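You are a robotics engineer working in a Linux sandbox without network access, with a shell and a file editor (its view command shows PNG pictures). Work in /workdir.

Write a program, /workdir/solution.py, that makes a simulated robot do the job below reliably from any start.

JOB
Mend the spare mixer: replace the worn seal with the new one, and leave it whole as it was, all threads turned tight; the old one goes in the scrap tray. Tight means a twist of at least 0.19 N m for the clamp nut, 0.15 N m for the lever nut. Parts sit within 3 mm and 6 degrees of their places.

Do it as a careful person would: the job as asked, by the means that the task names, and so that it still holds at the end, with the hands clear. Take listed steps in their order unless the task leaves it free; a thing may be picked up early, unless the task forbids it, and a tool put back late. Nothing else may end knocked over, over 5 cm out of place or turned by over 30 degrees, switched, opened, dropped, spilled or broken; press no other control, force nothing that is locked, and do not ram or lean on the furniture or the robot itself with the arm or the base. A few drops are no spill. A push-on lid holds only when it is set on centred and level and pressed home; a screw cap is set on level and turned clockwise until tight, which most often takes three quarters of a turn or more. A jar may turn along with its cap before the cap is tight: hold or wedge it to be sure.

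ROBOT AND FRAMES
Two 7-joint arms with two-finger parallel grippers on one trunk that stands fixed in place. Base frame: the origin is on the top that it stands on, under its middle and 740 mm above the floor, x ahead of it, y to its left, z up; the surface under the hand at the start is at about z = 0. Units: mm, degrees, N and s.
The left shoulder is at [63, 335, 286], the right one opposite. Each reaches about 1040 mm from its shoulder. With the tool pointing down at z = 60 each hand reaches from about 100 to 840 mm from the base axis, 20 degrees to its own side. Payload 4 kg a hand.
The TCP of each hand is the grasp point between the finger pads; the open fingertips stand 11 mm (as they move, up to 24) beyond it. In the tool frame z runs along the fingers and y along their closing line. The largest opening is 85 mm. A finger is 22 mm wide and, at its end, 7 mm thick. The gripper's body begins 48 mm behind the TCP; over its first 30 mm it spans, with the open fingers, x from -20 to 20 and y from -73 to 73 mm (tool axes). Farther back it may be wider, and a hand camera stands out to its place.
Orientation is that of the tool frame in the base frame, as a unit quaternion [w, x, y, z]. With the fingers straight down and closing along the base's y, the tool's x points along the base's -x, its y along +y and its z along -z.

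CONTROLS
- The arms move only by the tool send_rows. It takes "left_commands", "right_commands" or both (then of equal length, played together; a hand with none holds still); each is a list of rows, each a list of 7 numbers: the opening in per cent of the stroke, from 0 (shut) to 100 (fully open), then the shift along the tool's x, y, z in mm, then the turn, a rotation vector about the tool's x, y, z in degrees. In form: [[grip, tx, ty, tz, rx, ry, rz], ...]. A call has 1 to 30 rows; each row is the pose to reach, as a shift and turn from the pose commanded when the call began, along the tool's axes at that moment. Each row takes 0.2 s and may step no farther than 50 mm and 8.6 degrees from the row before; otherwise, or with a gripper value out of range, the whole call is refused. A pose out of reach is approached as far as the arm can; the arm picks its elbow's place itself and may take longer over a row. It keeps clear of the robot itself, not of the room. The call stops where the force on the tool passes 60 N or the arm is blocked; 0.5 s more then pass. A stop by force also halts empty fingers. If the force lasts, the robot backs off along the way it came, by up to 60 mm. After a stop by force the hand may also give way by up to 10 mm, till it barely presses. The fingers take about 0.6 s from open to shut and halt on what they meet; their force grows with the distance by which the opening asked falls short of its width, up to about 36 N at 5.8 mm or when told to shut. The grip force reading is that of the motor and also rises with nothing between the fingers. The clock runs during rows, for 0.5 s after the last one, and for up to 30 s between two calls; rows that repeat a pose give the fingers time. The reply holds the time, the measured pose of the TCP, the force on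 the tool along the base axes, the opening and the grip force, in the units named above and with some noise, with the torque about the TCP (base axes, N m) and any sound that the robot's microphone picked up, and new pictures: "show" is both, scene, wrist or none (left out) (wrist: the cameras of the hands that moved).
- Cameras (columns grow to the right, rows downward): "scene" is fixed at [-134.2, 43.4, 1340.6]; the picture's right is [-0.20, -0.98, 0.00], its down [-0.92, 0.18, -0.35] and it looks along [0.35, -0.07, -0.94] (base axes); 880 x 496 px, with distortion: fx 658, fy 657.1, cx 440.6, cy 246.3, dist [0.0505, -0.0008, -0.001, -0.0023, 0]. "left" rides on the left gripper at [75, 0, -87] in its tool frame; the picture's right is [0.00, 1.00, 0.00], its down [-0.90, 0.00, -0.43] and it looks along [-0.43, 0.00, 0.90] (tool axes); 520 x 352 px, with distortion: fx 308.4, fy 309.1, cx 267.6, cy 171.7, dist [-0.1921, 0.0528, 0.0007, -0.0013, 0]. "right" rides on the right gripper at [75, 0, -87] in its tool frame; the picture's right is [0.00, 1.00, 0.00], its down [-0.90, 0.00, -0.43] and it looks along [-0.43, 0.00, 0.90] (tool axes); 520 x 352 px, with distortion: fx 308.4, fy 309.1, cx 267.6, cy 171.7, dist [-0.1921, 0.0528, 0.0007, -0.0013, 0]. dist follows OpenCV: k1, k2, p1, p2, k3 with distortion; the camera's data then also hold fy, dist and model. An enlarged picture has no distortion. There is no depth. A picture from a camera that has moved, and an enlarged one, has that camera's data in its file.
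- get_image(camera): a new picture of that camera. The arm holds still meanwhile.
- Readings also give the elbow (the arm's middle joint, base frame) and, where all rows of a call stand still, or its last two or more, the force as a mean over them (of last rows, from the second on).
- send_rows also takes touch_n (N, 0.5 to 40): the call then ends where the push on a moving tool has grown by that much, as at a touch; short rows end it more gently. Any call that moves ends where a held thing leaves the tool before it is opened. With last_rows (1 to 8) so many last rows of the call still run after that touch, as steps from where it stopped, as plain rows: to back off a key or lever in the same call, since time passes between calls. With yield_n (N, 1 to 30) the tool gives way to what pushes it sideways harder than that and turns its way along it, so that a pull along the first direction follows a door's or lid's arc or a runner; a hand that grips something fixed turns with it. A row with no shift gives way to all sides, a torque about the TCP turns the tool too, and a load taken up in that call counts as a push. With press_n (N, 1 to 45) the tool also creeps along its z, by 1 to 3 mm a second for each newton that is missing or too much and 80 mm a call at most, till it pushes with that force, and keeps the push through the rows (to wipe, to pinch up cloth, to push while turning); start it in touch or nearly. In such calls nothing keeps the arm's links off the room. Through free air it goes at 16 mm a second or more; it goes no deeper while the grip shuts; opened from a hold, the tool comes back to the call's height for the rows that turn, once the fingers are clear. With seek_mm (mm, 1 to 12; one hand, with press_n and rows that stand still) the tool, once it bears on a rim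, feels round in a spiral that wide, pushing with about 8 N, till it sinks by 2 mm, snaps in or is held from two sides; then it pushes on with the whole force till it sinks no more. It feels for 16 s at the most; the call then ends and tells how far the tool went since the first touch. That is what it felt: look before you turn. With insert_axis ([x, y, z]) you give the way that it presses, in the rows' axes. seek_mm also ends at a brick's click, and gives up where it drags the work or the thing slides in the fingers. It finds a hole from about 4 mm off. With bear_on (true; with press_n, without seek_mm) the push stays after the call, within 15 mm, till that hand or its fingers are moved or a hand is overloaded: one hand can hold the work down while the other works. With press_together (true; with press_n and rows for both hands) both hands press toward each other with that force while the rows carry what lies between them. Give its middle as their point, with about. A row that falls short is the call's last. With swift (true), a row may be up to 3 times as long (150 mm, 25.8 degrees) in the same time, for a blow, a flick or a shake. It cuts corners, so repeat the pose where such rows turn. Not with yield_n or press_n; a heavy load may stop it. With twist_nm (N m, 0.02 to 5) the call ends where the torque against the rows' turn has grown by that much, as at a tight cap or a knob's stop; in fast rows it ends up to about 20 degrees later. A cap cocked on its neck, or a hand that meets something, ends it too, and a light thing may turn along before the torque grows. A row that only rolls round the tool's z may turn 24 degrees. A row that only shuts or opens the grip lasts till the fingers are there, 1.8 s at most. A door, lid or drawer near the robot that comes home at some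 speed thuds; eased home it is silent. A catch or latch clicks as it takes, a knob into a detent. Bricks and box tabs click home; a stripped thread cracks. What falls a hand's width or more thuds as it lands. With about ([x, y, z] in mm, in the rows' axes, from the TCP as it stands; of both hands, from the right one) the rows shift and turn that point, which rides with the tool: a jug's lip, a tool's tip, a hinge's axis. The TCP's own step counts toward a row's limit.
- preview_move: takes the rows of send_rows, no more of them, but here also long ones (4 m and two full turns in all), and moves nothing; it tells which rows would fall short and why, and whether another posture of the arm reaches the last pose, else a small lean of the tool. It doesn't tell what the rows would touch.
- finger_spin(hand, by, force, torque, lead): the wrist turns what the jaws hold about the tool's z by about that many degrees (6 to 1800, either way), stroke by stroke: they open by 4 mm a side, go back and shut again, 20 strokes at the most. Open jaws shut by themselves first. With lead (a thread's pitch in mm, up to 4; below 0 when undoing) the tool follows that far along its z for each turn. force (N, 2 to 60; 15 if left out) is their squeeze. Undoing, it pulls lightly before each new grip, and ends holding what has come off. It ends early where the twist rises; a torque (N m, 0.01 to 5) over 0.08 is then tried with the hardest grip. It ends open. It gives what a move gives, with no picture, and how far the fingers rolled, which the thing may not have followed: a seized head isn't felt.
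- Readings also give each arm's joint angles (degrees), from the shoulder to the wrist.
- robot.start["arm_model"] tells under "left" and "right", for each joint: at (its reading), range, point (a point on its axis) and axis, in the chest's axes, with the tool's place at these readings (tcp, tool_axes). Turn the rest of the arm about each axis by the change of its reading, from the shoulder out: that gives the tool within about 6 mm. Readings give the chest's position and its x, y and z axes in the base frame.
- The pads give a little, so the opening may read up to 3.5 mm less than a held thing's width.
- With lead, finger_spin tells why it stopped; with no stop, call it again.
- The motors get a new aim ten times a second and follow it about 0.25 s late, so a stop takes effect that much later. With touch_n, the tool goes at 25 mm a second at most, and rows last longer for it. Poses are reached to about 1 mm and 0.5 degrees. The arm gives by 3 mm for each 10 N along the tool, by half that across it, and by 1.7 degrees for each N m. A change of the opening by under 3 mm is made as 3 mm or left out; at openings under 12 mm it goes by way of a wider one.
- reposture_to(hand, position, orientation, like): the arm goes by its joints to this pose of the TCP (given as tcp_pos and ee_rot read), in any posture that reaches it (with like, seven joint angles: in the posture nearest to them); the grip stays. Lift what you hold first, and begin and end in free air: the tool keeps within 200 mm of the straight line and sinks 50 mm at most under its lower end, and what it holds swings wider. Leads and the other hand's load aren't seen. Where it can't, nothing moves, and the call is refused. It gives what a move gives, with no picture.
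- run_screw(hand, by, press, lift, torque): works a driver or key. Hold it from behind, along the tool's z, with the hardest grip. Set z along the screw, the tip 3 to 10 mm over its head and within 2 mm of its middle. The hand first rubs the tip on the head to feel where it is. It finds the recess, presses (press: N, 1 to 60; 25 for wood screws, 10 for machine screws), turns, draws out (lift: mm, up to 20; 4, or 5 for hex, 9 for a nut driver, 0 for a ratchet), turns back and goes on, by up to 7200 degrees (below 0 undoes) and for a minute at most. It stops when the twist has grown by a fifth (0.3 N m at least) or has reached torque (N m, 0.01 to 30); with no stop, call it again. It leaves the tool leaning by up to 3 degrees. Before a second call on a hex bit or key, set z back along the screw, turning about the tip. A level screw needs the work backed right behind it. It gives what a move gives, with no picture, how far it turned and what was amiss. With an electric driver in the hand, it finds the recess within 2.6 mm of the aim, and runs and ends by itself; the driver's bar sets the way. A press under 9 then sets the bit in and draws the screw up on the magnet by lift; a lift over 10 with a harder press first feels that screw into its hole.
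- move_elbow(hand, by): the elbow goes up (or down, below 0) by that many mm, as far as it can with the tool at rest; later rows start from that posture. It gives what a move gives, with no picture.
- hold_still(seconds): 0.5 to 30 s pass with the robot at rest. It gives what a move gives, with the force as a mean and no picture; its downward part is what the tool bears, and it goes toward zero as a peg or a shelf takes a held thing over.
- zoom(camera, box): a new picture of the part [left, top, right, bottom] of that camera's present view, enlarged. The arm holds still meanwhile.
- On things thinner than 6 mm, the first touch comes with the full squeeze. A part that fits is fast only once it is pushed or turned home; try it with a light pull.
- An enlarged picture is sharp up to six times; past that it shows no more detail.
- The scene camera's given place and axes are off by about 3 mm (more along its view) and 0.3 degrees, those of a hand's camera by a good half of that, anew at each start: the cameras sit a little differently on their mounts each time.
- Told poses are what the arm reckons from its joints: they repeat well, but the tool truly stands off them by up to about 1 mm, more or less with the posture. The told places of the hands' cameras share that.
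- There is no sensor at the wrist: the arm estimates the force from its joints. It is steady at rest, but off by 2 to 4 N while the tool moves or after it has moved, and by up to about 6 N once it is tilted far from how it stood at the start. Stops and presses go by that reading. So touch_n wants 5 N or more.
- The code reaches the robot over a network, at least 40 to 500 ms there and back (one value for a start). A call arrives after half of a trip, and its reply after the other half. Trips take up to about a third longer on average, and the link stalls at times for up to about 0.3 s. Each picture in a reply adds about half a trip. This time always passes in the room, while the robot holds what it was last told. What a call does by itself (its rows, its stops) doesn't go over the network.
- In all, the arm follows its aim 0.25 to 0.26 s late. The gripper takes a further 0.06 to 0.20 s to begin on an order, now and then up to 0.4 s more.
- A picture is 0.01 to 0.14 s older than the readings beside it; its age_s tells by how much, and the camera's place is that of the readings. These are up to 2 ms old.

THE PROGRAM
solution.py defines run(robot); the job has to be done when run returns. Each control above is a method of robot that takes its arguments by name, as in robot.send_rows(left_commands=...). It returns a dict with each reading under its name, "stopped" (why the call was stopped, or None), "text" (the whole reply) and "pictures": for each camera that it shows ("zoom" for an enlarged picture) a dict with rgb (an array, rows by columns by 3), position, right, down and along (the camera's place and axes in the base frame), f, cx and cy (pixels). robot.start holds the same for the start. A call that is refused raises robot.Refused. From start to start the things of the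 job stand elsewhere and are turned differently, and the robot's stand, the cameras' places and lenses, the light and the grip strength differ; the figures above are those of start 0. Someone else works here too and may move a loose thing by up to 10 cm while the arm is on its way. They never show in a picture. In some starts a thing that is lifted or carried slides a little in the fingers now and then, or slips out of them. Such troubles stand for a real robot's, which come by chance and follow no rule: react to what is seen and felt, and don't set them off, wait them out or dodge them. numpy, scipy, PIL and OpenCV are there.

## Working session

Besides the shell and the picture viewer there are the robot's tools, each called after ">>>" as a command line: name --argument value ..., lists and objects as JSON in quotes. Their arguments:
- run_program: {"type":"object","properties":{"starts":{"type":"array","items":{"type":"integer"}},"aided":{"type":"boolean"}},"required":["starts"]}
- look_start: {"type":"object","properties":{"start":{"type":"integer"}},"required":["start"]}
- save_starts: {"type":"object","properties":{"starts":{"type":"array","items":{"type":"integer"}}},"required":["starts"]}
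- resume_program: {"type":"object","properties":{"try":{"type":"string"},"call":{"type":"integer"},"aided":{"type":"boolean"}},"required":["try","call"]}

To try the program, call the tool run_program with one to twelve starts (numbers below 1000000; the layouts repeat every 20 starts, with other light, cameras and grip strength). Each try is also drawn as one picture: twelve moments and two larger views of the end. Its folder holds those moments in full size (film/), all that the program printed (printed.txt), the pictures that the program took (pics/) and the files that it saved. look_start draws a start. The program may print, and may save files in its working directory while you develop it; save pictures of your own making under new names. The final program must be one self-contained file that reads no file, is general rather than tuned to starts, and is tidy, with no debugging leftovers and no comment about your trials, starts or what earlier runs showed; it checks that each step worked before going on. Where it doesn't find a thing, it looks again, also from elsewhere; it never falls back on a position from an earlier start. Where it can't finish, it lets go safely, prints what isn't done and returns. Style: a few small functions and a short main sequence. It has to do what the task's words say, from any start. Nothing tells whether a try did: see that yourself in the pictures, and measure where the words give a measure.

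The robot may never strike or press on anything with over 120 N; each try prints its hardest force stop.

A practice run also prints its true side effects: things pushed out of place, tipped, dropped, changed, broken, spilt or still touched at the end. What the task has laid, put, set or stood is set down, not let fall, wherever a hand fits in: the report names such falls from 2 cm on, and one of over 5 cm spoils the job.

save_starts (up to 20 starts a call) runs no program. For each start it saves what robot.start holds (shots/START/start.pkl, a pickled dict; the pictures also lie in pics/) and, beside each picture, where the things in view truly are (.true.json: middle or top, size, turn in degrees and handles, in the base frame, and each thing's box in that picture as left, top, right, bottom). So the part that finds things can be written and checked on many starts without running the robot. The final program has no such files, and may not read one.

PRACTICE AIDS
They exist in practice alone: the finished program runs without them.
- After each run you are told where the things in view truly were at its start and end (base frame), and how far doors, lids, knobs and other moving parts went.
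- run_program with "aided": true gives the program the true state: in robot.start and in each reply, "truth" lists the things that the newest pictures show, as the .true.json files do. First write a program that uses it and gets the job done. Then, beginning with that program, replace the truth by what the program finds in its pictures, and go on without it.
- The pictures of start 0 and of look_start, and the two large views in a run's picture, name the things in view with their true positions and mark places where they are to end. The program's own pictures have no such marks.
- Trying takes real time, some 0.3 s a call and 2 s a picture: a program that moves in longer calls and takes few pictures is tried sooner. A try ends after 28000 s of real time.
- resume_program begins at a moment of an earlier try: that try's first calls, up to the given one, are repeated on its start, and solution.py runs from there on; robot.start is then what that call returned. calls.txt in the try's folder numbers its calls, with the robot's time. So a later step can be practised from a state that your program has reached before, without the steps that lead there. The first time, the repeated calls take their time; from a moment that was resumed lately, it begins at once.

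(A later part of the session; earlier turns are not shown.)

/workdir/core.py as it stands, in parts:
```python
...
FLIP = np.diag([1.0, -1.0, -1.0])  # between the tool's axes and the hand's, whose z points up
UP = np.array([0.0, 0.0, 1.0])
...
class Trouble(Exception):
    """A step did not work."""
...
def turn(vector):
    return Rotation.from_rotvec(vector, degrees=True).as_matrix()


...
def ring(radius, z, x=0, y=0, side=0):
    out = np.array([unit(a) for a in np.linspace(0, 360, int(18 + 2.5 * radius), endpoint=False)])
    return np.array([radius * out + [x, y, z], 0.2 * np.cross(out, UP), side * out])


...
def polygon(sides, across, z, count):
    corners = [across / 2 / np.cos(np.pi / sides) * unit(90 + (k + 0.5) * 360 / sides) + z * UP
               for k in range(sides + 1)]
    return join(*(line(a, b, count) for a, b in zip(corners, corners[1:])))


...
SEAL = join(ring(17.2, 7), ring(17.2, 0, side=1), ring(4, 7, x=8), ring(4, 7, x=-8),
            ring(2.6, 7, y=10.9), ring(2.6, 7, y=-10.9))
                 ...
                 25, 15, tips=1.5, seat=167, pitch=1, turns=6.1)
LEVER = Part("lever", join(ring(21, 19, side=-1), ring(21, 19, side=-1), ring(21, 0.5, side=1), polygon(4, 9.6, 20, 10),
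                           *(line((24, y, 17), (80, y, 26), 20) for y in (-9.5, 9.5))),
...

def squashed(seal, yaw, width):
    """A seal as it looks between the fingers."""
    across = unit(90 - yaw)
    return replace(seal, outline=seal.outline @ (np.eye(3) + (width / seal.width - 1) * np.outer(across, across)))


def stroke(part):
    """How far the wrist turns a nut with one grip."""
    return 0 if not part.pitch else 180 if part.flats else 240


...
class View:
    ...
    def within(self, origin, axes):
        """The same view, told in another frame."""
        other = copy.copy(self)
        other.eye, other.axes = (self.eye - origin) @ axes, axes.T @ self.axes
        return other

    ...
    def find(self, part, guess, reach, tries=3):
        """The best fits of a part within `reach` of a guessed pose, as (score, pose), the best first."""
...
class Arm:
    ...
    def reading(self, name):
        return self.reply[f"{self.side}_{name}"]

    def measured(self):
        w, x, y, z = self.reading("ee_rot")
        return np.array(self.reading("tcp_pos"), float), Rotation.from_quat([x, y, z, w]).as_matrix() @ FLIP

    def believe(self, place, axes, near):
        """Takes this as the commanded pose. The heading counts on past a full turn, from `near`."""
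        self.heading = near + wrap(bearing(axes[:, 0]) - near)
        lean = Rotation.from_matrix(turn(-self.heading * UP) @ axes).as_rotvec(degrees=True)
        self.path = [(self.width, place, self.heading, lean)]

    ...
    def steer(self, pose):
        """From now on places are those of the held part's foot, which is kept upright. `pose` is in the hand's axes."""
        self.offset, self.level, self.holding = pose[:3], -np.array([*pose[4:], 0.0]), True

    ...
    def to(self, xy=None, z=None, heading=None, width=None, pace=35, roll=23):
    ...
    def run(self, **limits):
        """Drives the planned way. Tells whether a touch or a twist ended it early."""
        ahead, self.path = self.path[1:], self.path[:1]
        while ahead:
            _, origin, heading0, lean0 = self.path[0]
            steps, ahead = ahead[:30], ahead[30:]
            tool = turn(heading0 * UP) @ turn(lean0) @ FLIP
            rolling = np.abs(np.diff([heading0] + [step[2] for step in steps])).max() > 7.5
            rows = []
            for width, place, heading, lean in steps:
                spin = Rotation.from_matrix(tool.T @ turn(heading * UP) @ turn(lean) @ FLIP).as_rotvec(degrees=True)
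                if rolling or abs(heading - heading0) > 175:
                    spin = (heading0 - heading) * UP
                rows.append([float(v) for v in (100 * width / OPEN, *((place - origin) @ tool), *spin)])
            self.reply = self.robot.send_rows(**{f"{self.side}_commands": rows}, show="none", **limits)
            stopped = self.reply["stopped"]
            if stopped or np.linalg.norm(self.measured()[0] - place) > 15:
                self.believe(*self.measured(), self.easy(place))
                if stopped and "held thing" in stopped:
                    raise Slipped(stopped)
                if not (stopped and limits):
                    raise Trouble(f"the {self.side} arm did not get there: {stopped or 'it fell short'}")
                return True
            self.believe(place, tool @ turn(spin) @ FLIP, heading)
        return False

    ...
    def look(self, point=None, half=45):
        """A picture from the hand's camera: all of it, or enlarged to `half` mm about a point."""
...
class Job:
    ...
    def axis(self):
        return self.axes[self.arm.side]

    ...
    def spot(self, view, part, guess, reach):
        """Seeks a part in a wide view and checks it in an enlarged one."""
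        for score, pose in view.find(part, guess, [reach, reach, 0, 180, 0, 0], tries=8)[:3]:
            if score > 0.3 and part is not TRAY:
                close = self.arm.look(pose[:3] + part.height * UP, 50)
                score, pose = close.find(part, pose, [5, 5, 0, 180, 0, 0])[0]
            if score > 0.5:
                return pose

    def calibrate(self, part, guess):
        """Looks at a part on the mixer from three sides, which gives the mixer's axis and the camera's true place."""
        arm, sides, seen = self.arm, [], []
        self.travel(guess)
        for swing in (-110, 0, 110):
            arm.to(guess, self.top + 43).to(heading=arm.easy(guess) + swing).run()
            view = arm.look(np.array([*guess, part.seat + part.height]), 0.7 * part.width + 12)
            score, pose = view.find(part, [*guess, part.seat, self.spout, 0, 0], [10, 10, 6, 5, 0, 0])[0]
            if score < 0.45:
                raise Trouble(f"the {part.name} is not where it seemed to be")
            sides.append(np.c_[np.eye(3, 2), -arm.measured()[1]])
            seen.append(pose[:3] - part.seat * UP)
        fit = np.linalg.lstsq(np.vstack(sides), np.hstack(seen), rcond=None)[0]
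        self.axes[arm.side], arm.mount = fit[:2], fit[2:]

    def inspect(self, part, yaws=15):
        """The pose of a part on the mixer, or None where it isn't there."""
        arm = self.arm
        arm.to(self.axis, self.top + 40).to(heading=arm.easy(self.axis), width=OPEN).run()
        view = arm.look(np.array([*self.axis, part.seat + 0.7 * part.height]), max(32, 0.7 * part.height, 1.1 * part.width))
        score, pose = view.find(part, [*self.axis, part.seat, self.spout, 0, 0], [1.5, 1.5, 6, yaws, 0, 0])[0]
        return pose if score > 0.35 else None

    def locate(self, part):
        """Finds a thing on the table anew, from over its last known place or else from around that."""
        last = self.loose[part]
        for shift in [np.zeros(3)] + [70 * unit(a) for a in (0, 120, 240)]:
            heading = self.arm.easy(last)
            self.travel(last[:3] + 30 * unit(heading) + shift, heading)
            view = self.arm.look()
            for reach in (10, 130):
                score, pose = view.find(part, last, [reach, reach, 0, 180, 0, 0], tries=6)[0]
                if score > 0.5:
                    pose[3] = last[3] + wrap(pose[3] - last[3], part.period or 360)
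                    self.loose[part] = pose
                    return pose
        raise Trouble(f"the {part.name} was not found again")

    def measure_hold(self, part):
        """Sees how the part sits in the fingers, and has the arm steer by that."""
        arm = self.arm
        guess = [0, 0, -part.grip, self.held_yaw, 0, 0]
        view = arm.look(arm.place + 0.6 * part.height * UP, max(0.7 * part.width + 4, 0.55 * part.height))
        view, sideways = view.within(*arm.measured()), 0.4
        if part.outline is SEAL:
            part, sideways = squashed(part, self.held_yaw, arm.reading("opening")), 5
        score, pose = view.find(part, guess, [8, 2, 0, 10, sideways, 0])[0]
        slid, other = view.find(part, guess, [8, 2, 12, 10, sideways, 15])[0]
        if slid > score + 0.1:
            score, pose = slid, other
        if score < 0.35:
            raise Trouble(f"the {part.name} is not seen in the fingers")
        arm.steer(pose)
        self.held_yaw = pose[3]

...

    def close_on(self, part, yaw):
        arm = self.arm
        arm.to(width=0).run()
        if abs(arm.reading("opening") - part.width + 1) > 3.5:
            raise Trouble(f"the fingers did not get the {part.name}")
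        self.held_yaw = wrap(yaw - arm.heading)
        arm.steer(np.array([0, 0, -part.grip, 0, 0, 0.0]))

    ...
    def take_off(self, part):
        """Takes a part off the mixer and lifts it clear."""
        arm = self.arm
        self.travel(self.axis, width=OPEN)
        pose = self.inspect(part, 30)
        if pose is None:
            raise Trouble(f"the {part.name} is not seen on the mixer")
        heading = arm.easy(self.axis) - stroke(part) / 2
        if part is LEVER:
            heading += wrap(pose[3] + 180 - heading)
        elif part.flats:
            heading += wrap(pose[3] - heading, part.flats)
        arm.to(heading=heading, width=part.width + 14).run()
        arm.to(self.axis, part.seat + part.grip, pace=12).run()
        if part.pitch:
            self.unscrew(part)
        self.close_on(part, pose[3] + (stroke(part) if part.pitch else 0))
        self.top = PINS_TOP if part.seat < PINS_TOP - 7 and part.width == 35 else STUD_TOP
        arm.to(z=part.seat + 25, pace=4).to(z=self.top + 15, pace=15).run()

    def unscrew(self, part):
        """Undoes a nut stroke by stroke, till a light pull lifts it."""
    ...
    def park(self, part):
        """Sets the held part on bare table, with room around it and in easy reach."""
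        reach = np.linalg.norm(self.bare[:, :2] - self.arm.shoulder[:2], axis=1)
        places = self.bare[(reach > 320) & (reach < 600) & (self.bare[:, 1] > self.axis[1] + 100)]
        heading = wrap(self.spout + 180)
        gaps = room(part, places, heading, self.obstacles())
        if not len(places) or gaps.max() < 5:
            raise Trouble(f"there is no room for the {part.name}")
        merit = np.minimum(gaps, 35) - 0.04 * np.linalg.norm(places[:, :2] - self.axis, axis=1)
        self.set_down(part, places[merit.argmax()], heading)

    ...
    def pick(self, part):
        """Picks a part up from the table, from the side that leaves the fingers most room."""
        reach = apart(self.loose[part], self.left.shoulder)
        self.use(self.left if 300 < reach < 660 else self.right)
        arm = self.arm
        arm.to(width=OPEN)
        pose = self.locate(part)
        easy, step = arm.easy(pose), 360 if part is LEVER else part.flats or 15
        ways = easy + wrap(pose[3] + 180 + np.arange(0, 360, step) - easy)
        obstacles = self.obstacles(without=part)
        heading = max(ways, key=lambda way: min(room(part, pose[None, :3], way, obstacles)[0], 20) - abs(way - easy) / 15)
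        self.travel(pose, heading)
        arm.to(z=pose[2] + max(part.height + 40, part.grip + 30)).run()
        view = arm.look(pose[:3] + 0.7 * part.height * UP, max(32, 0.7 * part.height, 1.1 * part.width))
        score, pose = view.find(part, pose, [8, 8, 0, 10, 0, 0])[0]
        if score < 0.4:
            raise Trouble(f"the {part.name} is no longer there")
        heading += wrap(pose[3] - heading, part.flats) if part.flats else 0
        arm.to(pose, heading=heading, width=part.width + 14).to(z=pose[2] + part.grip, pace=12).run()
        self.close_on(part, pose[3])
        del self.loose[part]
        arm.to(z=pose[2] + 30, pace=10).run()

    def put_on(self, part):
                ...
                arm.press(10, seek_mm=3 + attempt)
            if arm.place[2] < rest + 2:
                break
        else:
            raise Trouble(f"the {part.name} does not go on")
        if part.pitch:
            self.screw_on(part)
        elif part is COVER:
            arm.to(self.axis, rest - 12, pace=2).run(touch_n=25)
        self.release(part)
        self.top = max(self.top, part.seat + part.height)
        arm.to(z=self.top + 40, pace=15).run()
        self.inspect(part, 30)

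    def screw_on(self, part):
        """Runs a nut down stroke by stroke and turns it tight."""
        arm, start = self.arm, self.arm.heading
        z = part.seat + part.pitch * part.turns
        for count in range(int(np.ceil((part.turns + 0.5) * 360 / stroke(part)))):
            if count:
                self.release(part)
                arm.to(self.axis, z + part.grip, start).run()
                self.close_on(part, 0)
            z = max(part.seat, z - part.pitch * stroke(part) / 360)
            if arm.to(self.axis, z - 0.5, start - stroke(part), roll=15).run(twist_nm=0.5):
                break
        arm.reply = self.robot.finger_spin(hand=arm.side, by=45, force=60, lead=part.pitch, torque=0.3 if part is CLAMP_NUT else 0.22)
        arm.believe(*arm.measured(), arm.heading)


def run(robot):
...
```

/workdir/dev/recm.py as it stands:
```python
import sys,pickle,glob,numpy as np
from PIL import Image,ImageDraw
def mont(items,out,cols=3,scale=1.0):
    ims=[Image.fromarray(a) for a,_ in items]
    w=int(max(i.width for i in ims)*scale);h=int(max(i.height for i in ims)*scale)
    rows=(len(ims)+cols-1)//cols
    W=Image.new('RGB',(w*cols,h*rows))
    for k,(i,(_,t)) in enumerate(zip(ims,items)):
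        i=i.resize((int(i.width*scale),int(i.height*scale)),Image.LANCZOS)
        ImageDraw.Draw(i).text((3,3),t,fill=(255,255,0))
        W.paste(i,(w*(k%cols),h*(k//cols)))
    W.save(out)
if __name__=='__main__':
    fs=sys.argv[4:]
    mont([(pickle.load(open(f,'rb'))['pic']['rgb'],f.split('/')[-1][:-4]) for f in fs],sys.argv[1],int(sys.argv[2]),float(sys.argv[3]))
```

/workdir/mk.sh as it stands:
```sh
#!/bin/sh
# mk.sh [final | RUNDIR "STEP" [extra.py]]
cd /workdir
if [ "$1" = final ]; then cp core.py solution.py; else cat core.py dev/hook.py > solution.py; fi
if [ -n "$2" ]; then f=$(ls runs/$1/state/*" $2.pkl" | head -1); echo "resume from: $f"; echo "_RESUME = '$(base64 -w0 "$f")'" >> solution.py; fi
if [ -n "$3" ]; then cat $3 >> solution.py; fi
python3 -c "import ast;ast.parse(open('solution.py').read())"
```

```bash
cd /workdir && python3 - <<'E'
s=open('core.py').read()
def rep(a,b,n=1):
    global s
    assert s.count(a)>=1,a
    s=s.replace(a,b) if n==0 else s.replace(a,b,n)
rep('''            self.believe(place, tool @ turn(spin) @ FLIP, heading)
''','''            axes = tool @ turn(spin) @ FLIP
            if not limits:  # readings are a little off, but sums of steps drift
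                seen, seen_axes = self.measured()
                place, axes = (place + seen) / 2, Rotation.from_matrix([axes, seen_axes]).mean().as_matrix()
            self.believe(place, axes, heading)
''')
rep("ring(21, 0.5, side=1), polygon(4, 9.6, 20, 10)","ring(21, -0.5, side=1), polygon(4, 9.4, 20, 10)")
rep("places = self.bare[(reach > 320) & (reach < 600) & (self.bare[:, 1] > self.axis[1] + 100)]",
    "ahead, aside = (self.bare[:, :2] - self.axis).T\n        places = self.bare[(reach > 300) & (reach < 600) & (aside > 100) & (ahead < 180)]")
rep('''                score, pose = view.find(part, last, [reach, reach, 0, 180, 0, 0], tries=6)[0]
                if score > 0.5:
''','''                pose = self.spot(view, part, last, reach)
                if pose is not None:
''')
rep('''close = self.arm.look(pose[:3] + part.height * UP, 50)
                score, pose = close.find(part, pose, [5, 5, 0, 180, 0, 0])[0]''','''score, pose = self.close_up(part, pose).find(part, pose, [5, 5, 0, 20, 0, 0])[0]''')
rep('''    def calibrate(self, part, guess):''','''    def close_up(self, part, pose):
        return self.arm.look(pose[:3] + 0.7 * part.height * UP, max(32, 0.7 * part.height, 1.1 * part.width))

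    def calibrate(self, part, guess):''')
rep('''        view = arm.look(np.array([*self.axis, part.seat + 0.7 * part.height]), max(32, 0.7 * part.height, 1.1 * part.width))
        score, pose = view.find(part, [*self.axis, part.seat, self.spout, 0, 0], [1.5, 1.5, 6, yaws, 0, 0])[0]
''','''        seat = np.array([*self.axis, part.seat, self.spout, 0, 0])
        score, pose = self.close_up(part, seat).find(part, seat, [1.5, 1.5, 6, yaws, 0, 0])[0]
''')
rep('''        view = arm.look(pose[:3] + 0.7 * part.height * UP, max(32, 0.7 * part.height, 1.1 * part.width))
        score, pose = view.find(part, pose, [8, 8, 0, 10, 0, 0])[0]
''','''        score, pose = self.close_up(part, pose).find(part, pose, [8, 8, 0, 10, 0, 0])[0]
''')
rep('''        view, sideways = view.within(*arm.measured()), 0.4
        if part.outline is SEAL:
            part, sideways = squashed(part, self.held_yaw, arm.reading("opening")), 5
        score, pose = view.find(part, guess, [8, 2, 0, 10, sideways, 0])[0]
        slid, other = view.find(part, guess, [8, 2, 12, 10, sideways, 15])[0]
        if slid > score + 0.1:
            score, pose = slid, other
        if score < 0.35:
            raise Trouble(f"the {part.name} is not seen in the fingers")
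''','''        view = view.within(*arm.measured())
        soft = part.outline is SEAL
        shapes = [squashed(part, self.held_yaw, share) for share in (1, 0.97, 0.95, 0.93)] if soft else [part]
        fits = [(*view.find(shape, guess, [8, 2, 12, 10, 4.9 if soft else 0.4, 15])[0], shape) for shape in shapes]
        score, pose, shape = max(fits, key=lambda fit: fit[0])
        if score < 0.35:
            raise Trouble(f"the {part.name} is not seen in the fingers")
        if abs(pose[2] - guess[2]) < 2.5 and abs(pose[5]) < 2.5:  # it has not slid, so its height is known
            pose = view.find(shape, [*pose[:2], guess[2], *pose[3:5], 0], [3, 1, 0, 2, 1, 0])[0][1]
''')
rep("guess = [0, 0, -part.grip, self.held_yaw, 0, 0]","guess = [0, 0, arm.offset[2], self.held_yaw, 0, 0]")
rep('''def squashed(seal, yaw, width):''','''def squashed(seal, yaw, share):''')
rep("(width / seal.width - 1)","(share - 1)")
rep('''    def close_on(self, part, yaw):''','''    def close_on(self, part, foot, yaw):''')
rep("arm.steer(np.array([0, 0, -part.grip, 0, 0, 0.0]))","arm.steer(np.array([0, 0, foot - arm.measured()[0][2], 0, 0, 0.0]))")
rep('''        if part.pitch:
            self.unscrew(part)
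        self.close_on(part, pose[3] + (stroke(part) if part.pitch else 0))
''','''        if part.pitch:
            self.unscrew(part)
        self.close_on(part, arm.place[2] - part.grip if part.pitch else part.seat, pose[3] + stroke(part))
''')
rep("        self.close_on(part, pose[3])\n","        self.close_on(part, *pose[2:4])\n")
rep("self.close_on(part, 0)","self.close_on(part, z, 0)")
rep("arm.to(self.axis, rest - 12, pace=2).run(touch_n=25)","arm.to(z=rest - 12, pace=2).run(touch_n=25)")
rep("if arm.to(self.axis, z - 0.5, start - stroke(part), roll=15)","if arm.to(None, z - 0.5, start - stroke(part), roll=15)")
open('core.py','w').write(s)
E
./mk.sh
```

```text
(no output)
```

>>> run_program --starts '[44,45,46,47,49,51,52,53]' --aided true

```text
start 44: the program ran to its end; ended at 674 s after 312 calls; force stops 0; side effects: none; picture: runs/020_start44/film.png
truly, at the start (base frame, mm): new seal middle [122.0, -16.0, 22.0], turned -109.0 degrees; mixer lever middle [246.0, -120.0, 162.0], turned -90.0 degrees; chrome cover middle [279.0, -120.0, 111.0], turned -90.0 degrees; lever nut middle [279.0, -120.0, 174.0], turned -90.0 degrees; scrap tray top [348.0, 2.0, 4.0], turned -11.0 degrees; spare mixer leaflet middle [536.0, -22.0, 133.0], turned -91.0 degrees; scrap tray middle [348.0, 2.0, 13.0], turned -11.0 degrees; yellow plum jar middle [289.0, -380.0, 35.0], turned -90.0 degrees; glass lid middle [309.0, -290.0, 7.0], turned -90.0 degrees; glass lid middle [219.0, -295.0, 7.0], turned -90.0 degrees; cherry jar middle [199.0, -385.0, 35.0], turned -90.0 degrees
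truly, at the end (base frame, mm): mixer lever middle [247.0, -119.0, 162.0], turned -90.0 degrees; chrome cover middle [279.0, -120.0, 111.0], turned -49.0 degrees; lever nut middle [279.0, -119.0, 174.0], turned 158.0 degrees; worn seal middle [349.0, 0.0, 8.0], turned -124.0 degrees; scrap tray top [348.0, 2.0, 4.0], turned -11.0 degrees; scrap tray middle [348.0, 2.0, 13.0], turned -11.0 degrees; glass lid middle [309.0, -290.0, 7.0], turned -90.0 degrees; spare mixer leaflet middle [536.0, -22.0, 133.0], turned -91.0 degrees; glass lid middle [219.0, -295.0, 7.0], turned -90.0 degrees; seal stand middle [122.0, -15.0, 9.0], turned 71.0 degrees; preserving rack middle [289.0, -640.0, 15.0], turned -90.0 degrees; yellow plum jar middle [284.0, -470.0, 35.0], turned -90.0 degrees; preserving leaflet middle [546.0, -640.0, 133.0], turned -90.0 degrees; yellow plum jar middle [289.0, -380.0, 35.0], turned -90.0 degrees; cherry jar middle [194.0, -475.0, 35.0], turned -90.0 degrees; cherry jar middle [199.0, -385.0, 35.0], turned -90.0 degrees

start 45: the program ran to its end; ended at 791 s after 314 calls; force stops 0; side effects: none; picture: runs/020_start45/film.png
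truly, at the start (base frame, mm): new seal middle [329.0, 37.0, 22.0], turned -53.0 degrees; mixer lever middle [346.0, -120.0, 162.0], turned -90.0 degrees; chrome cover middle [379.0, -120.0, 111.0], turned -90.0 degrees; lever nut middle [379.0, -120.0, 174.0], turned -90.0 degrees; scrap tray top [466.0, 68.0, 4.0], turned -120.0 degrees; glass lid middle [409.0, -290.0, 7.0], turned -90.0 degrees; yellow plum jar middle [389.0, -380.0, 35.0], turned -90.0 degrees; glass lid middle [319.0, -295.0, 7.0], turned -90.0 degrees; cherry jar middle [299.0, -385.0, 35.0], turned -90.0 degrees; spare mixer leaflet middle [653.0, -137.0, 133.0], turned -90.0 degrees; glass lid middle [479.0, -380.0, 7.0], turned -90.0 degrees; yellow plum jar middle [384.0, -470.0, 35.0], turned -90.0 degrees; cherry jar middle [294.0, -475.0, 35.0], turned -90.0 degrees; seal stand middle [329.0, 37.0, 9.0], turned 127.0 degrees; glass lid middle [474.0, -475.0, 7.0], turned -90.0 degrees; scrap tray middle [466.0, 68.0, 13.0], turned -120.0 degrees
truly, at the end (base frame, mm): mixer lever middle [347.0, -120.0, 162.0], turned -92.0 degrees; chrome cover middle [379.0, -120.0, 111.0], turned -39.0 degrees; lever nut middle [379.0, -120.0, 174.0], turned 172.0 degrees; worn seal middle [469.0, 70.0, 8.0], turned -64.0 degrees; scrap tray top [466.0, 68.0, 4.0], turned -120.0 degrees; glass lid middle [409.0, -290.0, 7.0], turned -90.0 degrees; seal stand middle [329.0, 37.0, 9.0], turned 127.0 degrees; spare mixer leaflet middle [653.0, -137.0, 133.0], turned -90.0 degrees; glass lid middle [319.0, -295.0, 7.0], turned -90.0 degrees; cherry jar middle [294.0, -475.0, 35.0], turned -90.0 degrees; scrap tray middle [466.0, 68.0, 13.0], turned -120.0 degrees; preserving rack middle [389.0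, -640.0, 15.0], turned -90.0 degrees; yellow plum jar middle [384.0, -470.0, 35.0], turned -90.0 degrees; yellow plum jar middle [389.0, -380.0, 35.0], turned -90.0 degrees; cherry jar middle [299.0, -385.0, 35.0], turned -90.0 degrees; glass lid middle [479.0, -380.0, 7.0], turned -90.0 degrees

start 46: the program ran to its end; ended at 206 s after 77 calls; force stops 0; side effects: none; picture: runs/020_start46/film.png
truly, at the start (base frame, mm): new seal middle [302.0, 83.0, 22.0], turned -97.0 degrees; mixer lever middle [296.0, -70.0, 162.0], turned -90.0 degrees; chrome cover middle [329.0, -70.0, 111.0], turned -90.0 degrees; lever nut middle [329.0, -70.0, 174.0], turned -90.0 degrees; scrap tray top [413.0, 168.0, 4.0], turned -94.0 degrees; yellow plum jar middle [339.0, -330.0, 35.0], turned -90.0 degrees; glass lid middle [359.0, -240.0, 7.0], turned -90.0 degrees; glass lid middle [269.0, -245.0, 7.0], turned -90.0 degrees; cherry jar middle [249.0, -335.0, 35.0], turned -90.0 degrees; spare mixer leaflet middle [597.0, -98.0, 133.0], turned -90.0 degrees; glass lid middle [429.0, -330.0, 7.0], turned -90.0 degrees; yellow plum jar middle [334.0, -420.0, 35.0], turned -90.0 degrees; cherry jar middle [244.0, -425.0, 35.0], turned -90.0 degrees; seal stand middle [302.0, 83.0, 9.0], turned 83.0 degrees; scrap tray middle [413.0, 168.0, 13.0], turned -94.0 degrees
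truly, at the end (base frame, mm): new seal middle [302.0, 83.0, 22.0], turned -97.0 degrees; mixer cartridge middle [329.0, -71.0, 135.0], turned -87.0 degrees; thrust ring middle [329.0, -71.0, 133.0], turned -86.0 degrees; mixer lever middle [336.0, 312.0, 15.0], turned -91.0 degrees; clamp nut middle [329.0, -70.0, 110.0], turned -90.0 degrees; chrome cover middle [464.0, 71.0, 27.0], turned -62.0 degrees; lever nut middle [220.0, 60.0, 8.0], turned 88.0 degrees; scrap tray top [413.0, 170.0, 4.0], turned -94.0 degrees; seal stand middle [302.0, 83.0, 9.0], turned 83.0 degrees; scrap tray middle [413.0, 170.0, 13.0], turned -94.0 degrees; spare mixer leaflet middle [598.0, -98.0, 133.0], turned -90.0 degrees; glass lid middle [359.0, -240.0, 7.0], turned -90.0 degrees; preserving rack middle [339.0, -590.0, 15.0], turned -90.0 degrees; glass lid middle [269.0, -245.0, 7.0], turned -90.0 degrees; cherry jar middle [244.0, -425.0, 35.0], turned -90.0 degrees; yellow plum jar middle [334.0, -420.0, 35.0], turned -90.0 degrees
FAILED <run_path>.Slipped: stopped in row 4 (left hand): the held thing left the tool; the commanded pose is now the measured one

start 47: the program ran to its end; ended at 677 s after 316 calls; force stops 0; side effects: none; picture: runs/020_start47/film.png
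truly, at the start (base frame, mm): new seal middle [228.0, -45.0, 22.0], turned -91.0 degrees; mixer lever middle [346.0, -120.0, 162.0], turned -90.0 degrees; chrome cover middle [379.0, -120.0, 111.0], turned -90.0 degrees; lever nut middle [379.0, -120.0, 174.0], turned -90.0 degrees; scrap tray top [440.0, 127.0, 4.0], turned -95.0 degrees; scrap tray middle [440.0, 127.0, 13.0], turned -95.0 degrees; yellow plum jar middle [389.0, -380.0, 35.0], turned -90.0 degrees; glass lid middle [409.0, -290.0, 7.0], turned -90.0 degrees; glass lid middle [319.0, -295.0, 7.0], turned -90.0 degrees; cherry jar middle [299.0, -385.0, 35.0], turned -90.0 degrees; spare mixer leaflet middle [649.0, -62.0, 133.0], turned -89.0 degrees; glass lid middle [479.0, -380.0, 7.0], turned -90.0 degrees; yellow plum jar middle [384.0, -470.0, 35.0], turned -90.0 degrees; cherry jar middle [294.0, -475.0, 35.0], turned -90.0 degrees; glass lid middle [474.0, -475.0, 7.0], turned -90.0 degrees; seal stand middle [228.0, -45.0, 9.0], turned 89.0 degrees
truly, at the end (base frame, mm): mixer lever middle [346.0, -119.0, 162.0], turned -92.0 degrees; chrome cover middle [379.0, -120.0, 111.0], turned -54.0 degrees; lever nut middle [379.0, -120.0, 174.0], turned 173.0 degrees; worn seal middle [442.0, 127.0, 8.0], turned -39.0 degrees; scrap tray top [440.0, 127.0, 4.0], turned -95.0 degrees; glass lid middle [409.0, -290.0, 7.0], turned -90.0 degrees; seal stand middle [227.0, -46.0, 9.0], turned 89.0 degrees; spare mixer leaflet middle [649.0, -62.0, 133.0], turned -89.0 degrees; glass lid middle [319.0, -295.0, 7.0], turned -90.0 degrees; cherry jar middle [294.0, -475.0, 35.0], turned -90.0 degrees; preserving rack middle [389.0, -640.0, 15.0], turned -90.0 degrees; yellow plum jar middle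 [389.0, -380.0, 35.0], turned -90.0 degrees; yellow plum jar middle [384.0, -470.0, 35.0], turned -90.0 degrees; cherry jar middle [299.0, -385.0, 35.0], turned -90.0 degrees; scrap tray middle [440.0, 127.0, 13.0], turned -95.0 degrees; glass lid middle [479.0, -380.0, 7.0], turned -90.0 degrees

start 49: the program ran to its end; ended at 183 s after 76 calls; force stops 0; side effects: none; picture: runs/020_start49/film.png
truly, at the start (base frame, mm): new seal middle [306.0, 39.0, 22.0], turned -108.0 degrees; mixer lever middle [346.0, -120.0, 162.0], turned -90.0 degrees; chrome cover middle [379.0, -120.0, 111.0], turned -90.0 degrees; lever nut middle [379.0, -120.0, 174.0], turned -90.0 degrees; scrap tray top [448.0, 125.0, 4.0], turned -105.0 degrees; seal stand middle [306.0, 39.0, 9.0], turned 72.0 degrees; scrap tray middle [448.0, 125.0, 13.0], turned -105.0 degrees; glass lid middle [319.0, -295.0, 7.0], turned -90.0 degrees; glass lid middle [409.0, -290.0, 7.0], turned -90.0 degrees; spare mixer leaflet middle [636.0, -148.0, 133.0], turned -88.0 degrees; cherry jar middle [299.0, -385.0, 35.0], turned -90.0 degrees; yellow plum jar middle [389.0, -380.0, 35.0], turned -90.0 degrees
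truly, at the end (base frame, mm): new seal middle [306.0, 39.0, 22.0], turned -108.0 degrees; mixer cartridge middle [379.0, -120.0, 135.0], turned -87.0 degrees; thrust ring middle [379.0, -120.0, 133.0], turned -85.0 degrees; mixer lever middle [308.0, 160.0, 15.0], turned -91.0 degrees; clamp nut middle [379.0, -120.0, 110.0], turned -90.0 degrees; chrome cover middle [375.0, -127.0, 165.0], turned -89.0 degrees; lever nut middle [221.0, 70.0, 8.0], turned 89.0 degrees; scrap tray top [448.0, 125.0, 4.0], turned -105.0 degrees; glass lid middle [409.0, -290.0, 7.0], turned -90.0 degrees; seal stand middle [306.0, 39.0, 9.0], turned 72.0 degrees; spare mixer leaflet middle [636.0, -148.0, 133.0], turned -88.0 degrees; glass lid middle [319.0, -295.0, 7.0], turned -90.0 degrees; yellow plum jar middle [389.0, -380.0, 35.0], turned -90.0 degrees; cherry jar middle [299.0, -385.0, 35.0], turned -90.0 degrees; scrap tray middle [448.0, 125.0, 13.0], turned -105.0 degrees; glass lid middle [479.0, -380.0, 7.0], turned -90.0 degrees
FAILED <run_path>.Slipped: stopped in row 14 (left hand): the held thing left the tool; the commanded pose is now the measured one

start 51: the program ran to its end; ended at 758 s after 315 calls; force stops 0; side effects: none; picture: runs/020_start51/film.png
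truly, at the start (base frame, mm): new seal middle [122.0, -59.0, 22.0], turned -87.0 degrees; mixer lever middle [246.0, -120.0, 162.0], turned -90.0 degrees; chrome cover middle [279.0, -120.0, 111.0], turned -90.0 degrees; lever nut middle [279.0, -120.0, 174.0], turned -90.0 degrees; scrap tray top [331.0, 75.0, 4.0], turned -88.0 degrees; spare mixer leaflet middle [533.0, -148.0, 133.0], turned -89.0 degrees; scrap tray middle [331.0, 75.0, 13.0], turned -88.0 degrees; yellow plum jar middle [289.0, -380.0, 35.0], turned -90.0 degrees; glass lid middle [309.0, -290.0, 7.0], turned -90.0 degrees
truly, at the end (base frame, mm): mixer lever middle [246.0, -119.0, 162.0], turned -91.0 degrees; chrome cover middle [279.0, -120.0, 111.0], turned -79.0 degrees; lever nut middle [279.0, -120.0, 174.0], turned 145.0 degrees; worn seal middle [335.0, 74.0, 8.0], turned -24.0 degrees; scrap tray top [331.0, 75.0, 4.0], turned -88.0 degrees; spare mixer leaflet middle [533.0, -148.0, 133.0], turned -89.0 degrees; glass lid middle [309.0, -290.0, 7.0], turned -90.0 degrees; seal stand middle [121.0, -60.0, 9.0], turned 93.0 degrees; glass lid middle [219.0, -295.0, 7.0], turned -90.0 degrees; preserving rack middle [289.0, -640.0, 15.0], turned -90.0 degrees; scrap tray middle [331.0, 75.0, 13.0], turned -88.0 degrees; yellow plum jar middle [284.0, -470.0, 35.0], turned -90.0 degrees; preserving leaflet middle [546.0, -640.0, 133.0], turned -90.0 degrees; yellow plum jar middle [289.0, -380.0, 35.0], turned -90.0 degrees; cherry jar middle [194.0, -475.0, 35.0], turned -90.0 degrees; cherry jar middle [199.0, -385.0, 35.0], turned -90.0 degrees

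start 52: the program ran to its end; ended at 658 s after 311 calls; force stops 0; side effects: none; picture: runs/020_start52/film.png
truly, at the start (base frame, mm): new seal middle [217.0, -35.0, 22.0], turned -81.0 degrees; mixer lever middle [346.0, -120.0, 162.0], turned -90.0 degrees; chrome cover middle [379.0, -120.0, 111.0], turned -90.0 degrees; lever nut middle [379.0, -120.0, 174.0], turned -90.0 degrees; scrap tray top [448.0, 119.0, 4.0], turned -68.0 degrees; yellow plum jar middle [389.0, -380.0, 35.0], turned -90.0 degrees; cherry jar middle [299.0, -385.0, 35.0], turned -90.0 degrees; glass lid middle [409.0, -290.0, 7.0], turned -90.0 degrees; glass lid middle [319.0, -295.0, 7.0], turned -90.0 degrees; yellow plum jar middle [384.0, -470.0, 35.0], turned -90.0 degrees; glass lid middle [479.0, -380.0, 7.0], turned -90.0 degrees; cherry jar middle [294.0, -475.0, 35.0], turned -90.0 degrees; glass lid middle [474.0, -475.0, 7.0], turned -90.0 degrees; spare mixer leaflet middle [641.0, -81.0, 133.0], turned -93.0 degrees
truly, at the end (base frame, mm): mixer lever middle [347.0, -119.0, 162.0], turned -91.0 degrees; chrome cover middle [379.0, -120.0, 111.0], turned -55.0 degrees; lever nut middle [379.0, -119.0, 174.0], turned 172.0 degrees; worn seal middle [451.0, 119.0, 8.0], turned -11.0 degrees; scrap tray top [448.0, 119.0, 4.0], turned -68.0 degrees; spare mixer leaflet middle [641.0, -81.0, 133.0], turned -93.0 degrees; glass lid middle [409.0, -290.0, 7.0], turned -90.0 degrees; glass lid middle [319.0, -295.0, 7.0], turned -90.0 degrees; seal stand middle [217.0, -34.0, 9.0], turned 99.0 degrees; cherry jar middle [294.0, -475.0, 35.0], turned -90.0 degrees; preserving rack middle [389.0, -640.0, 15.0], turned -90.0 degrees; yellow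 plum jar middle [384.0, -470.0, 35.0], turned -90.0 degrees; yellow plum jar middle [389.0, -380.0, 35.0], turned -90.0 degrees; cherry jar middle [299.0, -385.0, 35.0], turned -90.0 degrees; scrap tray middle [448.0, 119.0, 13.0], turned -68.0 degrees; glass lid middle [479.0, -380.0, 7.0], turned -90.0 degrees

start 53: the program ran to its end; ended at 576 s after 240 calls; force stops 0; side effects: none; picture: runs/020_start53/film.png
truly, at the start (base frame, mm): new seal middle [235.0, 108.0, 22.0], turned -110.0 degrees; mixer lever middle [246.0, -70.0, 162.0], turned -90.0 degrees; chrome cover middle [279.0, -70.0, 111.0], turned -90.0 degrees; lever nut middle [279.0, -70.0, 174.0], turned -90.0 degrees; scrap tray top [363.0, 102.0, 4.0], turned -84.0 degrees; scrap tray middle [363.0, 102.0, 13.0], turned -84.0 degrees; seal stand middle [235.0, 108.0, 9.0], turned 70.0 degrees; spare mixer leaflet middle [543.0, -45.0, 133.0], turned -89.0 degrees; yellow plum jar middle [289.0, -330.0, 35.0], turned -90.0 degrees; glass lid middle [309.0, -240.0, 7.0], turned -90.0 degrees
truly, at the end (base frame, mm): mixer cartridge middle [279.0, -69.0, 135.0], turned -88.0 degrees; mixer lever middle [367.0, 313.0, 15.0], turned -92.0 degrees; clamp nut middle [279.0, -70.0, 110.0], turned 119.0 degrees; chrome cover middle [448.0, 395.0, 35.0], turned -26.0 degrees; lever nut middle [349.0, 241.0, 8.0], turned 89.0 degrees; worn seal middle [366.0, 102.0, 8.0], turned -21.0 degrees; scrap tray top [363.0, 102.0, 4.0], turned -84.0 degrees; scrap tray middle [363.0, 102.0, 13.0], turned -84.0 degrees; seal stand middle [235.0, 108.0, 9.0], turned 70.0 degrees; preserving rack middle [289.0, -590.0, 15.0], turned -90.0 degrees; preserving leaflet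 middle [546.0, -590.0, 133.0], turned -90.0 degrees; yellow plum jar middle [284.0, -420.0, 35.0], turned -90.0 degrees; cherry jar middle [194.0, -425.0, 35.0], turned -90.0 degrees; glass lid middle [374.0, -425.0, 7.0], turned -90.0 degrees
FAILED <run_path>.Trouble: the cover is no longer there
```

```bash
cd /workdir; for s in 46 49; do echo; grep -B14 "^FAILED" runs/020_start$s/log.txt | cut -c1-230; done; echo; grep -B10 "^FAILED" runs/020_start53/log.txt | cut -c1-200; grep -h -E "measure_hold" runs/020*/log.txt | awk '{print $4,$5}' | sort | uniq -c | sort -rn | head -3; ls runs/020_start46/pics | tail -3
```

```text
[67] t=187.9 set_down l  p=[373.1, 310.3, 50.6] F=[0.3, 0.4, -3.2] Mz=-0.05 w=55.7 gf=0.0 j=[32, 33, 40, 131, -45, 30, 44] 
== take_off cover t=187.9 call=67
[68] t=192.2 travel l  p=[329.0, -71.9, 210.2] F=[0.7, 0.2, -1.0] Mz=0.1 w=85.2 gf=0.1 j=[80, 31, 38, 88, -20, 67, 18] 
[69] t=193.4 inspect l  p=[329.9, -71.1, 216.3] F=[1.6, 0.4, -2.0] Mz=-0.09 w=85.2 gf=0.0 j=[80, 31, 38, 87, -20, 68, 18] 
   >> 1.71 times; it has an f, cx and cy of its own
  FIND 70 inspect cover [0.66, 0.65] [329.  -70.2  75.8 179.2   0.    0. ] err=[ 0.  -0.2 -0.2] 0.0 tilt=0.0 0.2s
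[71] t=195.2 take_off l  p=[329.9, -71.0, 216.1] F=[1.6, 0.7, -2.2] Mz=-0.08 w=69.1 gf=0.2 j=[80, 31, 38, 87, -20, 68, 18] 
[72] t=197.4 take_off l  p=[330.7, -70.7, 136.1] F=[0.6, -0.6, -2.1] Mz=-0.09 w=69.1 gf=0.0 j=[78, 37, 35, 94, -25, 57, 22] 
[73] t=199.1 close_on l  p=[329.9, -71.0, 136.7] F=[-0.1, 0.0, 0.1] Mz=-0.05 w=54.7 gf=27.2 j=[78, 36, 36, 94, -24, 56, 22] 
   >> heard: pop
[74] t=202.7 take_off l  p=[330.0, -70.7, 252.5] F=[1.4, 0.6, -2.6] Mz=-0.11 w=54.5 gf=27.9 j=[81, 29, 40, 83, -19, 74, 17] 
== park cover t=202.7 call=74
[75] t=204.5 travel l  p=[373.0, 23.8, 252.6] F=[-0.5, 0.0, -2.3] Mz=-0.07 w=41.5 gf=2.1 j=[76, 24, 46, 93, -18, 70, 15] STOP stopped in row 4 (left hand): the held thing left the tool; the commanded pose is now the 
   >> heard: thud
FAILED  (most recent call last):

[64] t=165.5 set_down l  p=[341.6, 159.4, 31.5] F=[0.6, -0.1, 0.8] Mz=0.13 w=42.5 gf=32.4 j=[54, 40, 38, 122, -44, 40, 17] 
[65] t=166.8 set_down l {'touch_n': 6} p=[342.4, 159.9, 25.4] F=[-0.4, 0.2, 2.1] Mz=0.17 w=42.5 gf=32.6 j=[54, 41, 37, 122, -45, 39, 17] STOP stopped in row 3 (left hand): the force on the tool changed by as much as was asked; the
[66] t=167.8 release l  p=[342.0, 160.0, 25.7] F=[-0.1, 0.9, 0.0] Mz=-0.03 w=56.9 gf=0.1 j=[57, 37, 36, 129, -50, 28, 19] 
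[67] t=168.8 set_down l  p=[342.7, 158.8, 50.3] F=[-0.6, 0.3, -1.0] Mz=0.08 w=56.9 gf=0.0 j=[60, 34, 40, 128, -44, 31, 15] 
== take_off cover t=168.8 call=67
[68] t=172.5 travel l  p=[377.5, -120.0, 210.7] F=[-1.1, 0.2, 0.6] Mz=0.01 w=85.2 gf=0.0 j=[74, 40, 38, 72, -24, 75, 18] 
[69] t=173.4 inspect l  p=[377.5, -119.6, 217.2] F=[-0.2, -0.3, -0.7] Mz=-0.05 w=85.2 gf=0.1 j=[74, 40, 38, 72, -24, 76, 18] 
   >> 1.72 times; it has an f, cx and cy of its own
  FIND 70 inspect cover [0.68, 0.68, 0.68] [ 377.6 -118.5   75.3  179.6    0.     0. ] err=[-1.4  1.5 -0.7] 0.0 tilt=0.0 0.3s
[71] t=175.1 take_off l  p=[377.5, -119.6, 217.1] F=[-0.9, -0.1, -0.1] Mz=0.0 w=69.1 gf=0.2 j=[74, 39, 38, 72, -24, 75, 18] 
[72] t=177.1 take_off l  p=[377.8, -119.5, 136.1] F=[0.8, 0.1, 1.6] Mz=0.15 w=69.1 gf=0.1 j=[74, 44, 36, 79, -27, 64, 21] 
[73] t=178.7 close_on l  p=[378.6, -119.1, 136.4] F=[2.4, 0.5, 0.2] Mz=0.08 w=54.7 gf=32.4 j=[74, 44, 36, 79, -27, 64, 20] 
[74] t=182.3 take_off l  p=[378.5, -119.4, 252.3] F=[-0.1, 0.2, -0.4] Mz=-0.02 w=16.3 gf=2.5 j=[74, 38, 38, 68, -23, 81, 17] STOP stopped in row 14 (left hand): the held thing left the tool; the commanded pose is now the
   >> heard: pop
FAILED Traceback (most recent call last):

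  FIND 232 inspect clamp nut [0.6, 0.59, 0.59] [278.3 -70.   76.3 209.4   0.    0. ] err=[-0.7  0.  -1.7] 0.4 tilt=0.0 0.2s
== pick cover t=563.9 call=232
[233] t=569.7 travel l  p=[388.1, 395.6, 200.3] F=[-1.3, 0.0, 1.4] Mz=0.17 w=85.1 gf=0.0 j=[33, 15, 54, 116, -15, 55, 19] 
  FIND 234 spot cover [0.63, 0.63, 0.63] [ 361.8  389.6    0.  -119.1    0.     0. ] err=[-0.2 -1.4  0. ] 0.0 tilt=0.0 0.7s
   >> 2.37 times; it has an f, cx and cy of its own
  FIND 235 spot cover [0.79, 0.79, 0.79] [ 361.7  389.5    0.  -119.1    0.     0. ] err=[-0.3 -1.5  0. ] 0.0 tilt=0.0 0.2s
[236] t=573.0 travel l  p=[360.4, 389.7, 200.7] F=[0.7, -0.8, 3.4] Mz=-0.02 w=85.1 gf=0.1 j=[37, 10, 57, 121, -11, 53, 10] 
[237] t=574.5 pick l  p=[360.2, 390.1, 109.3] F=[0.2, 0.4, 1.3] Mz=0.03 w=85.1 gf=0.0 j=[25, 23, 48, 129, -29, 37, 28] 
   >> 1.43 times; it has an f, cx and cy of its own
  FIND 238 pick cover [0.02, 0.02, 0.02] [ 368.7  384.2    0.  -119.1    0.     0. ] err=[-79.3 -10.8   0. ] 0.0 tilt=0.0 0.2s
FAILED Traceback (most recent call last):
     30 worn seal
     30 new seal
     26 lever nut
099_left.png
100_scene.json
100_scene.png
```

```bash
cd /workdir && python3 - <<'E'
import sys,glob;sys.path.insert(0,'dev')
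from recm import mont
from PIL import Image
import numpy as np
it=[]
for s in (46,49):
    fs=sorted(glob.glob(f'runs/020_start{s}/pics/*.png'))[-2:]
    for f in fs:
        im=Image.open(f).convert('RGB')
        if 'scene' in f: im=im.crop((250,120,640,384)).resize((780,528),Image.LANCZOS)
        else: im=im.resize((780,528),Image.LANCZOS)
        it.append((np.array(im),f))
mont(it,'/tmp/m.png',2,1)
E
grep -h "^END" runs/020_start4[69]/log.txt; cat runs/020_start46/printed.txt; ls runs/020_start46; grep -h measure_hold runs/020*/log.txt | awk '!s[$2 FILENAME]++' | cut -c1-150 | head -0
```

```text
END 204.5 {'lever nut': array([220. ,  60. ,   0.5, 358. ,   0. ]), 'lever': array([369.5, 311.4,   0. , 179. ,   0. ]), 'cover': array([462.,  74.,  -7., 208.,  90.]), 'clamp nut': array([329., -70.,  78., 180.,   0.]), 'cartridge': array([329. , -71. ,  93.5, 183. ,   0. ]), 'new seal': array([302. ,  83. ,  18.5, 173. ,   0. ]), 'worn seal': None}
END 182.3 {'lever nut': array([221. ,  70. ,   0.5, 359. ,   0. ]), 'lever': array([341.5, 159.4,   0. , 179. ,   0. ]), 'cover': array([ 375., -127.,  130.,  181.,   13.]), 'clamp nut': array([ 379., -120.,   78.,  180.,    0.]), 'cartridge': array([ 379. , -120. ,   93.5,  183. ,    0. ]), 'new seal': array([306. ,  39. ,  18.5, 162. ,   0. ]), 'worn seal': None}
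FAILED <run_path>.Slipped: stopped in row 4 (left hand): the held thing left the tool; the commanded pose is now the measured one
calls.txt
film
film.png
log.txt
pics
printed.txt
rec
solution.py
state
```

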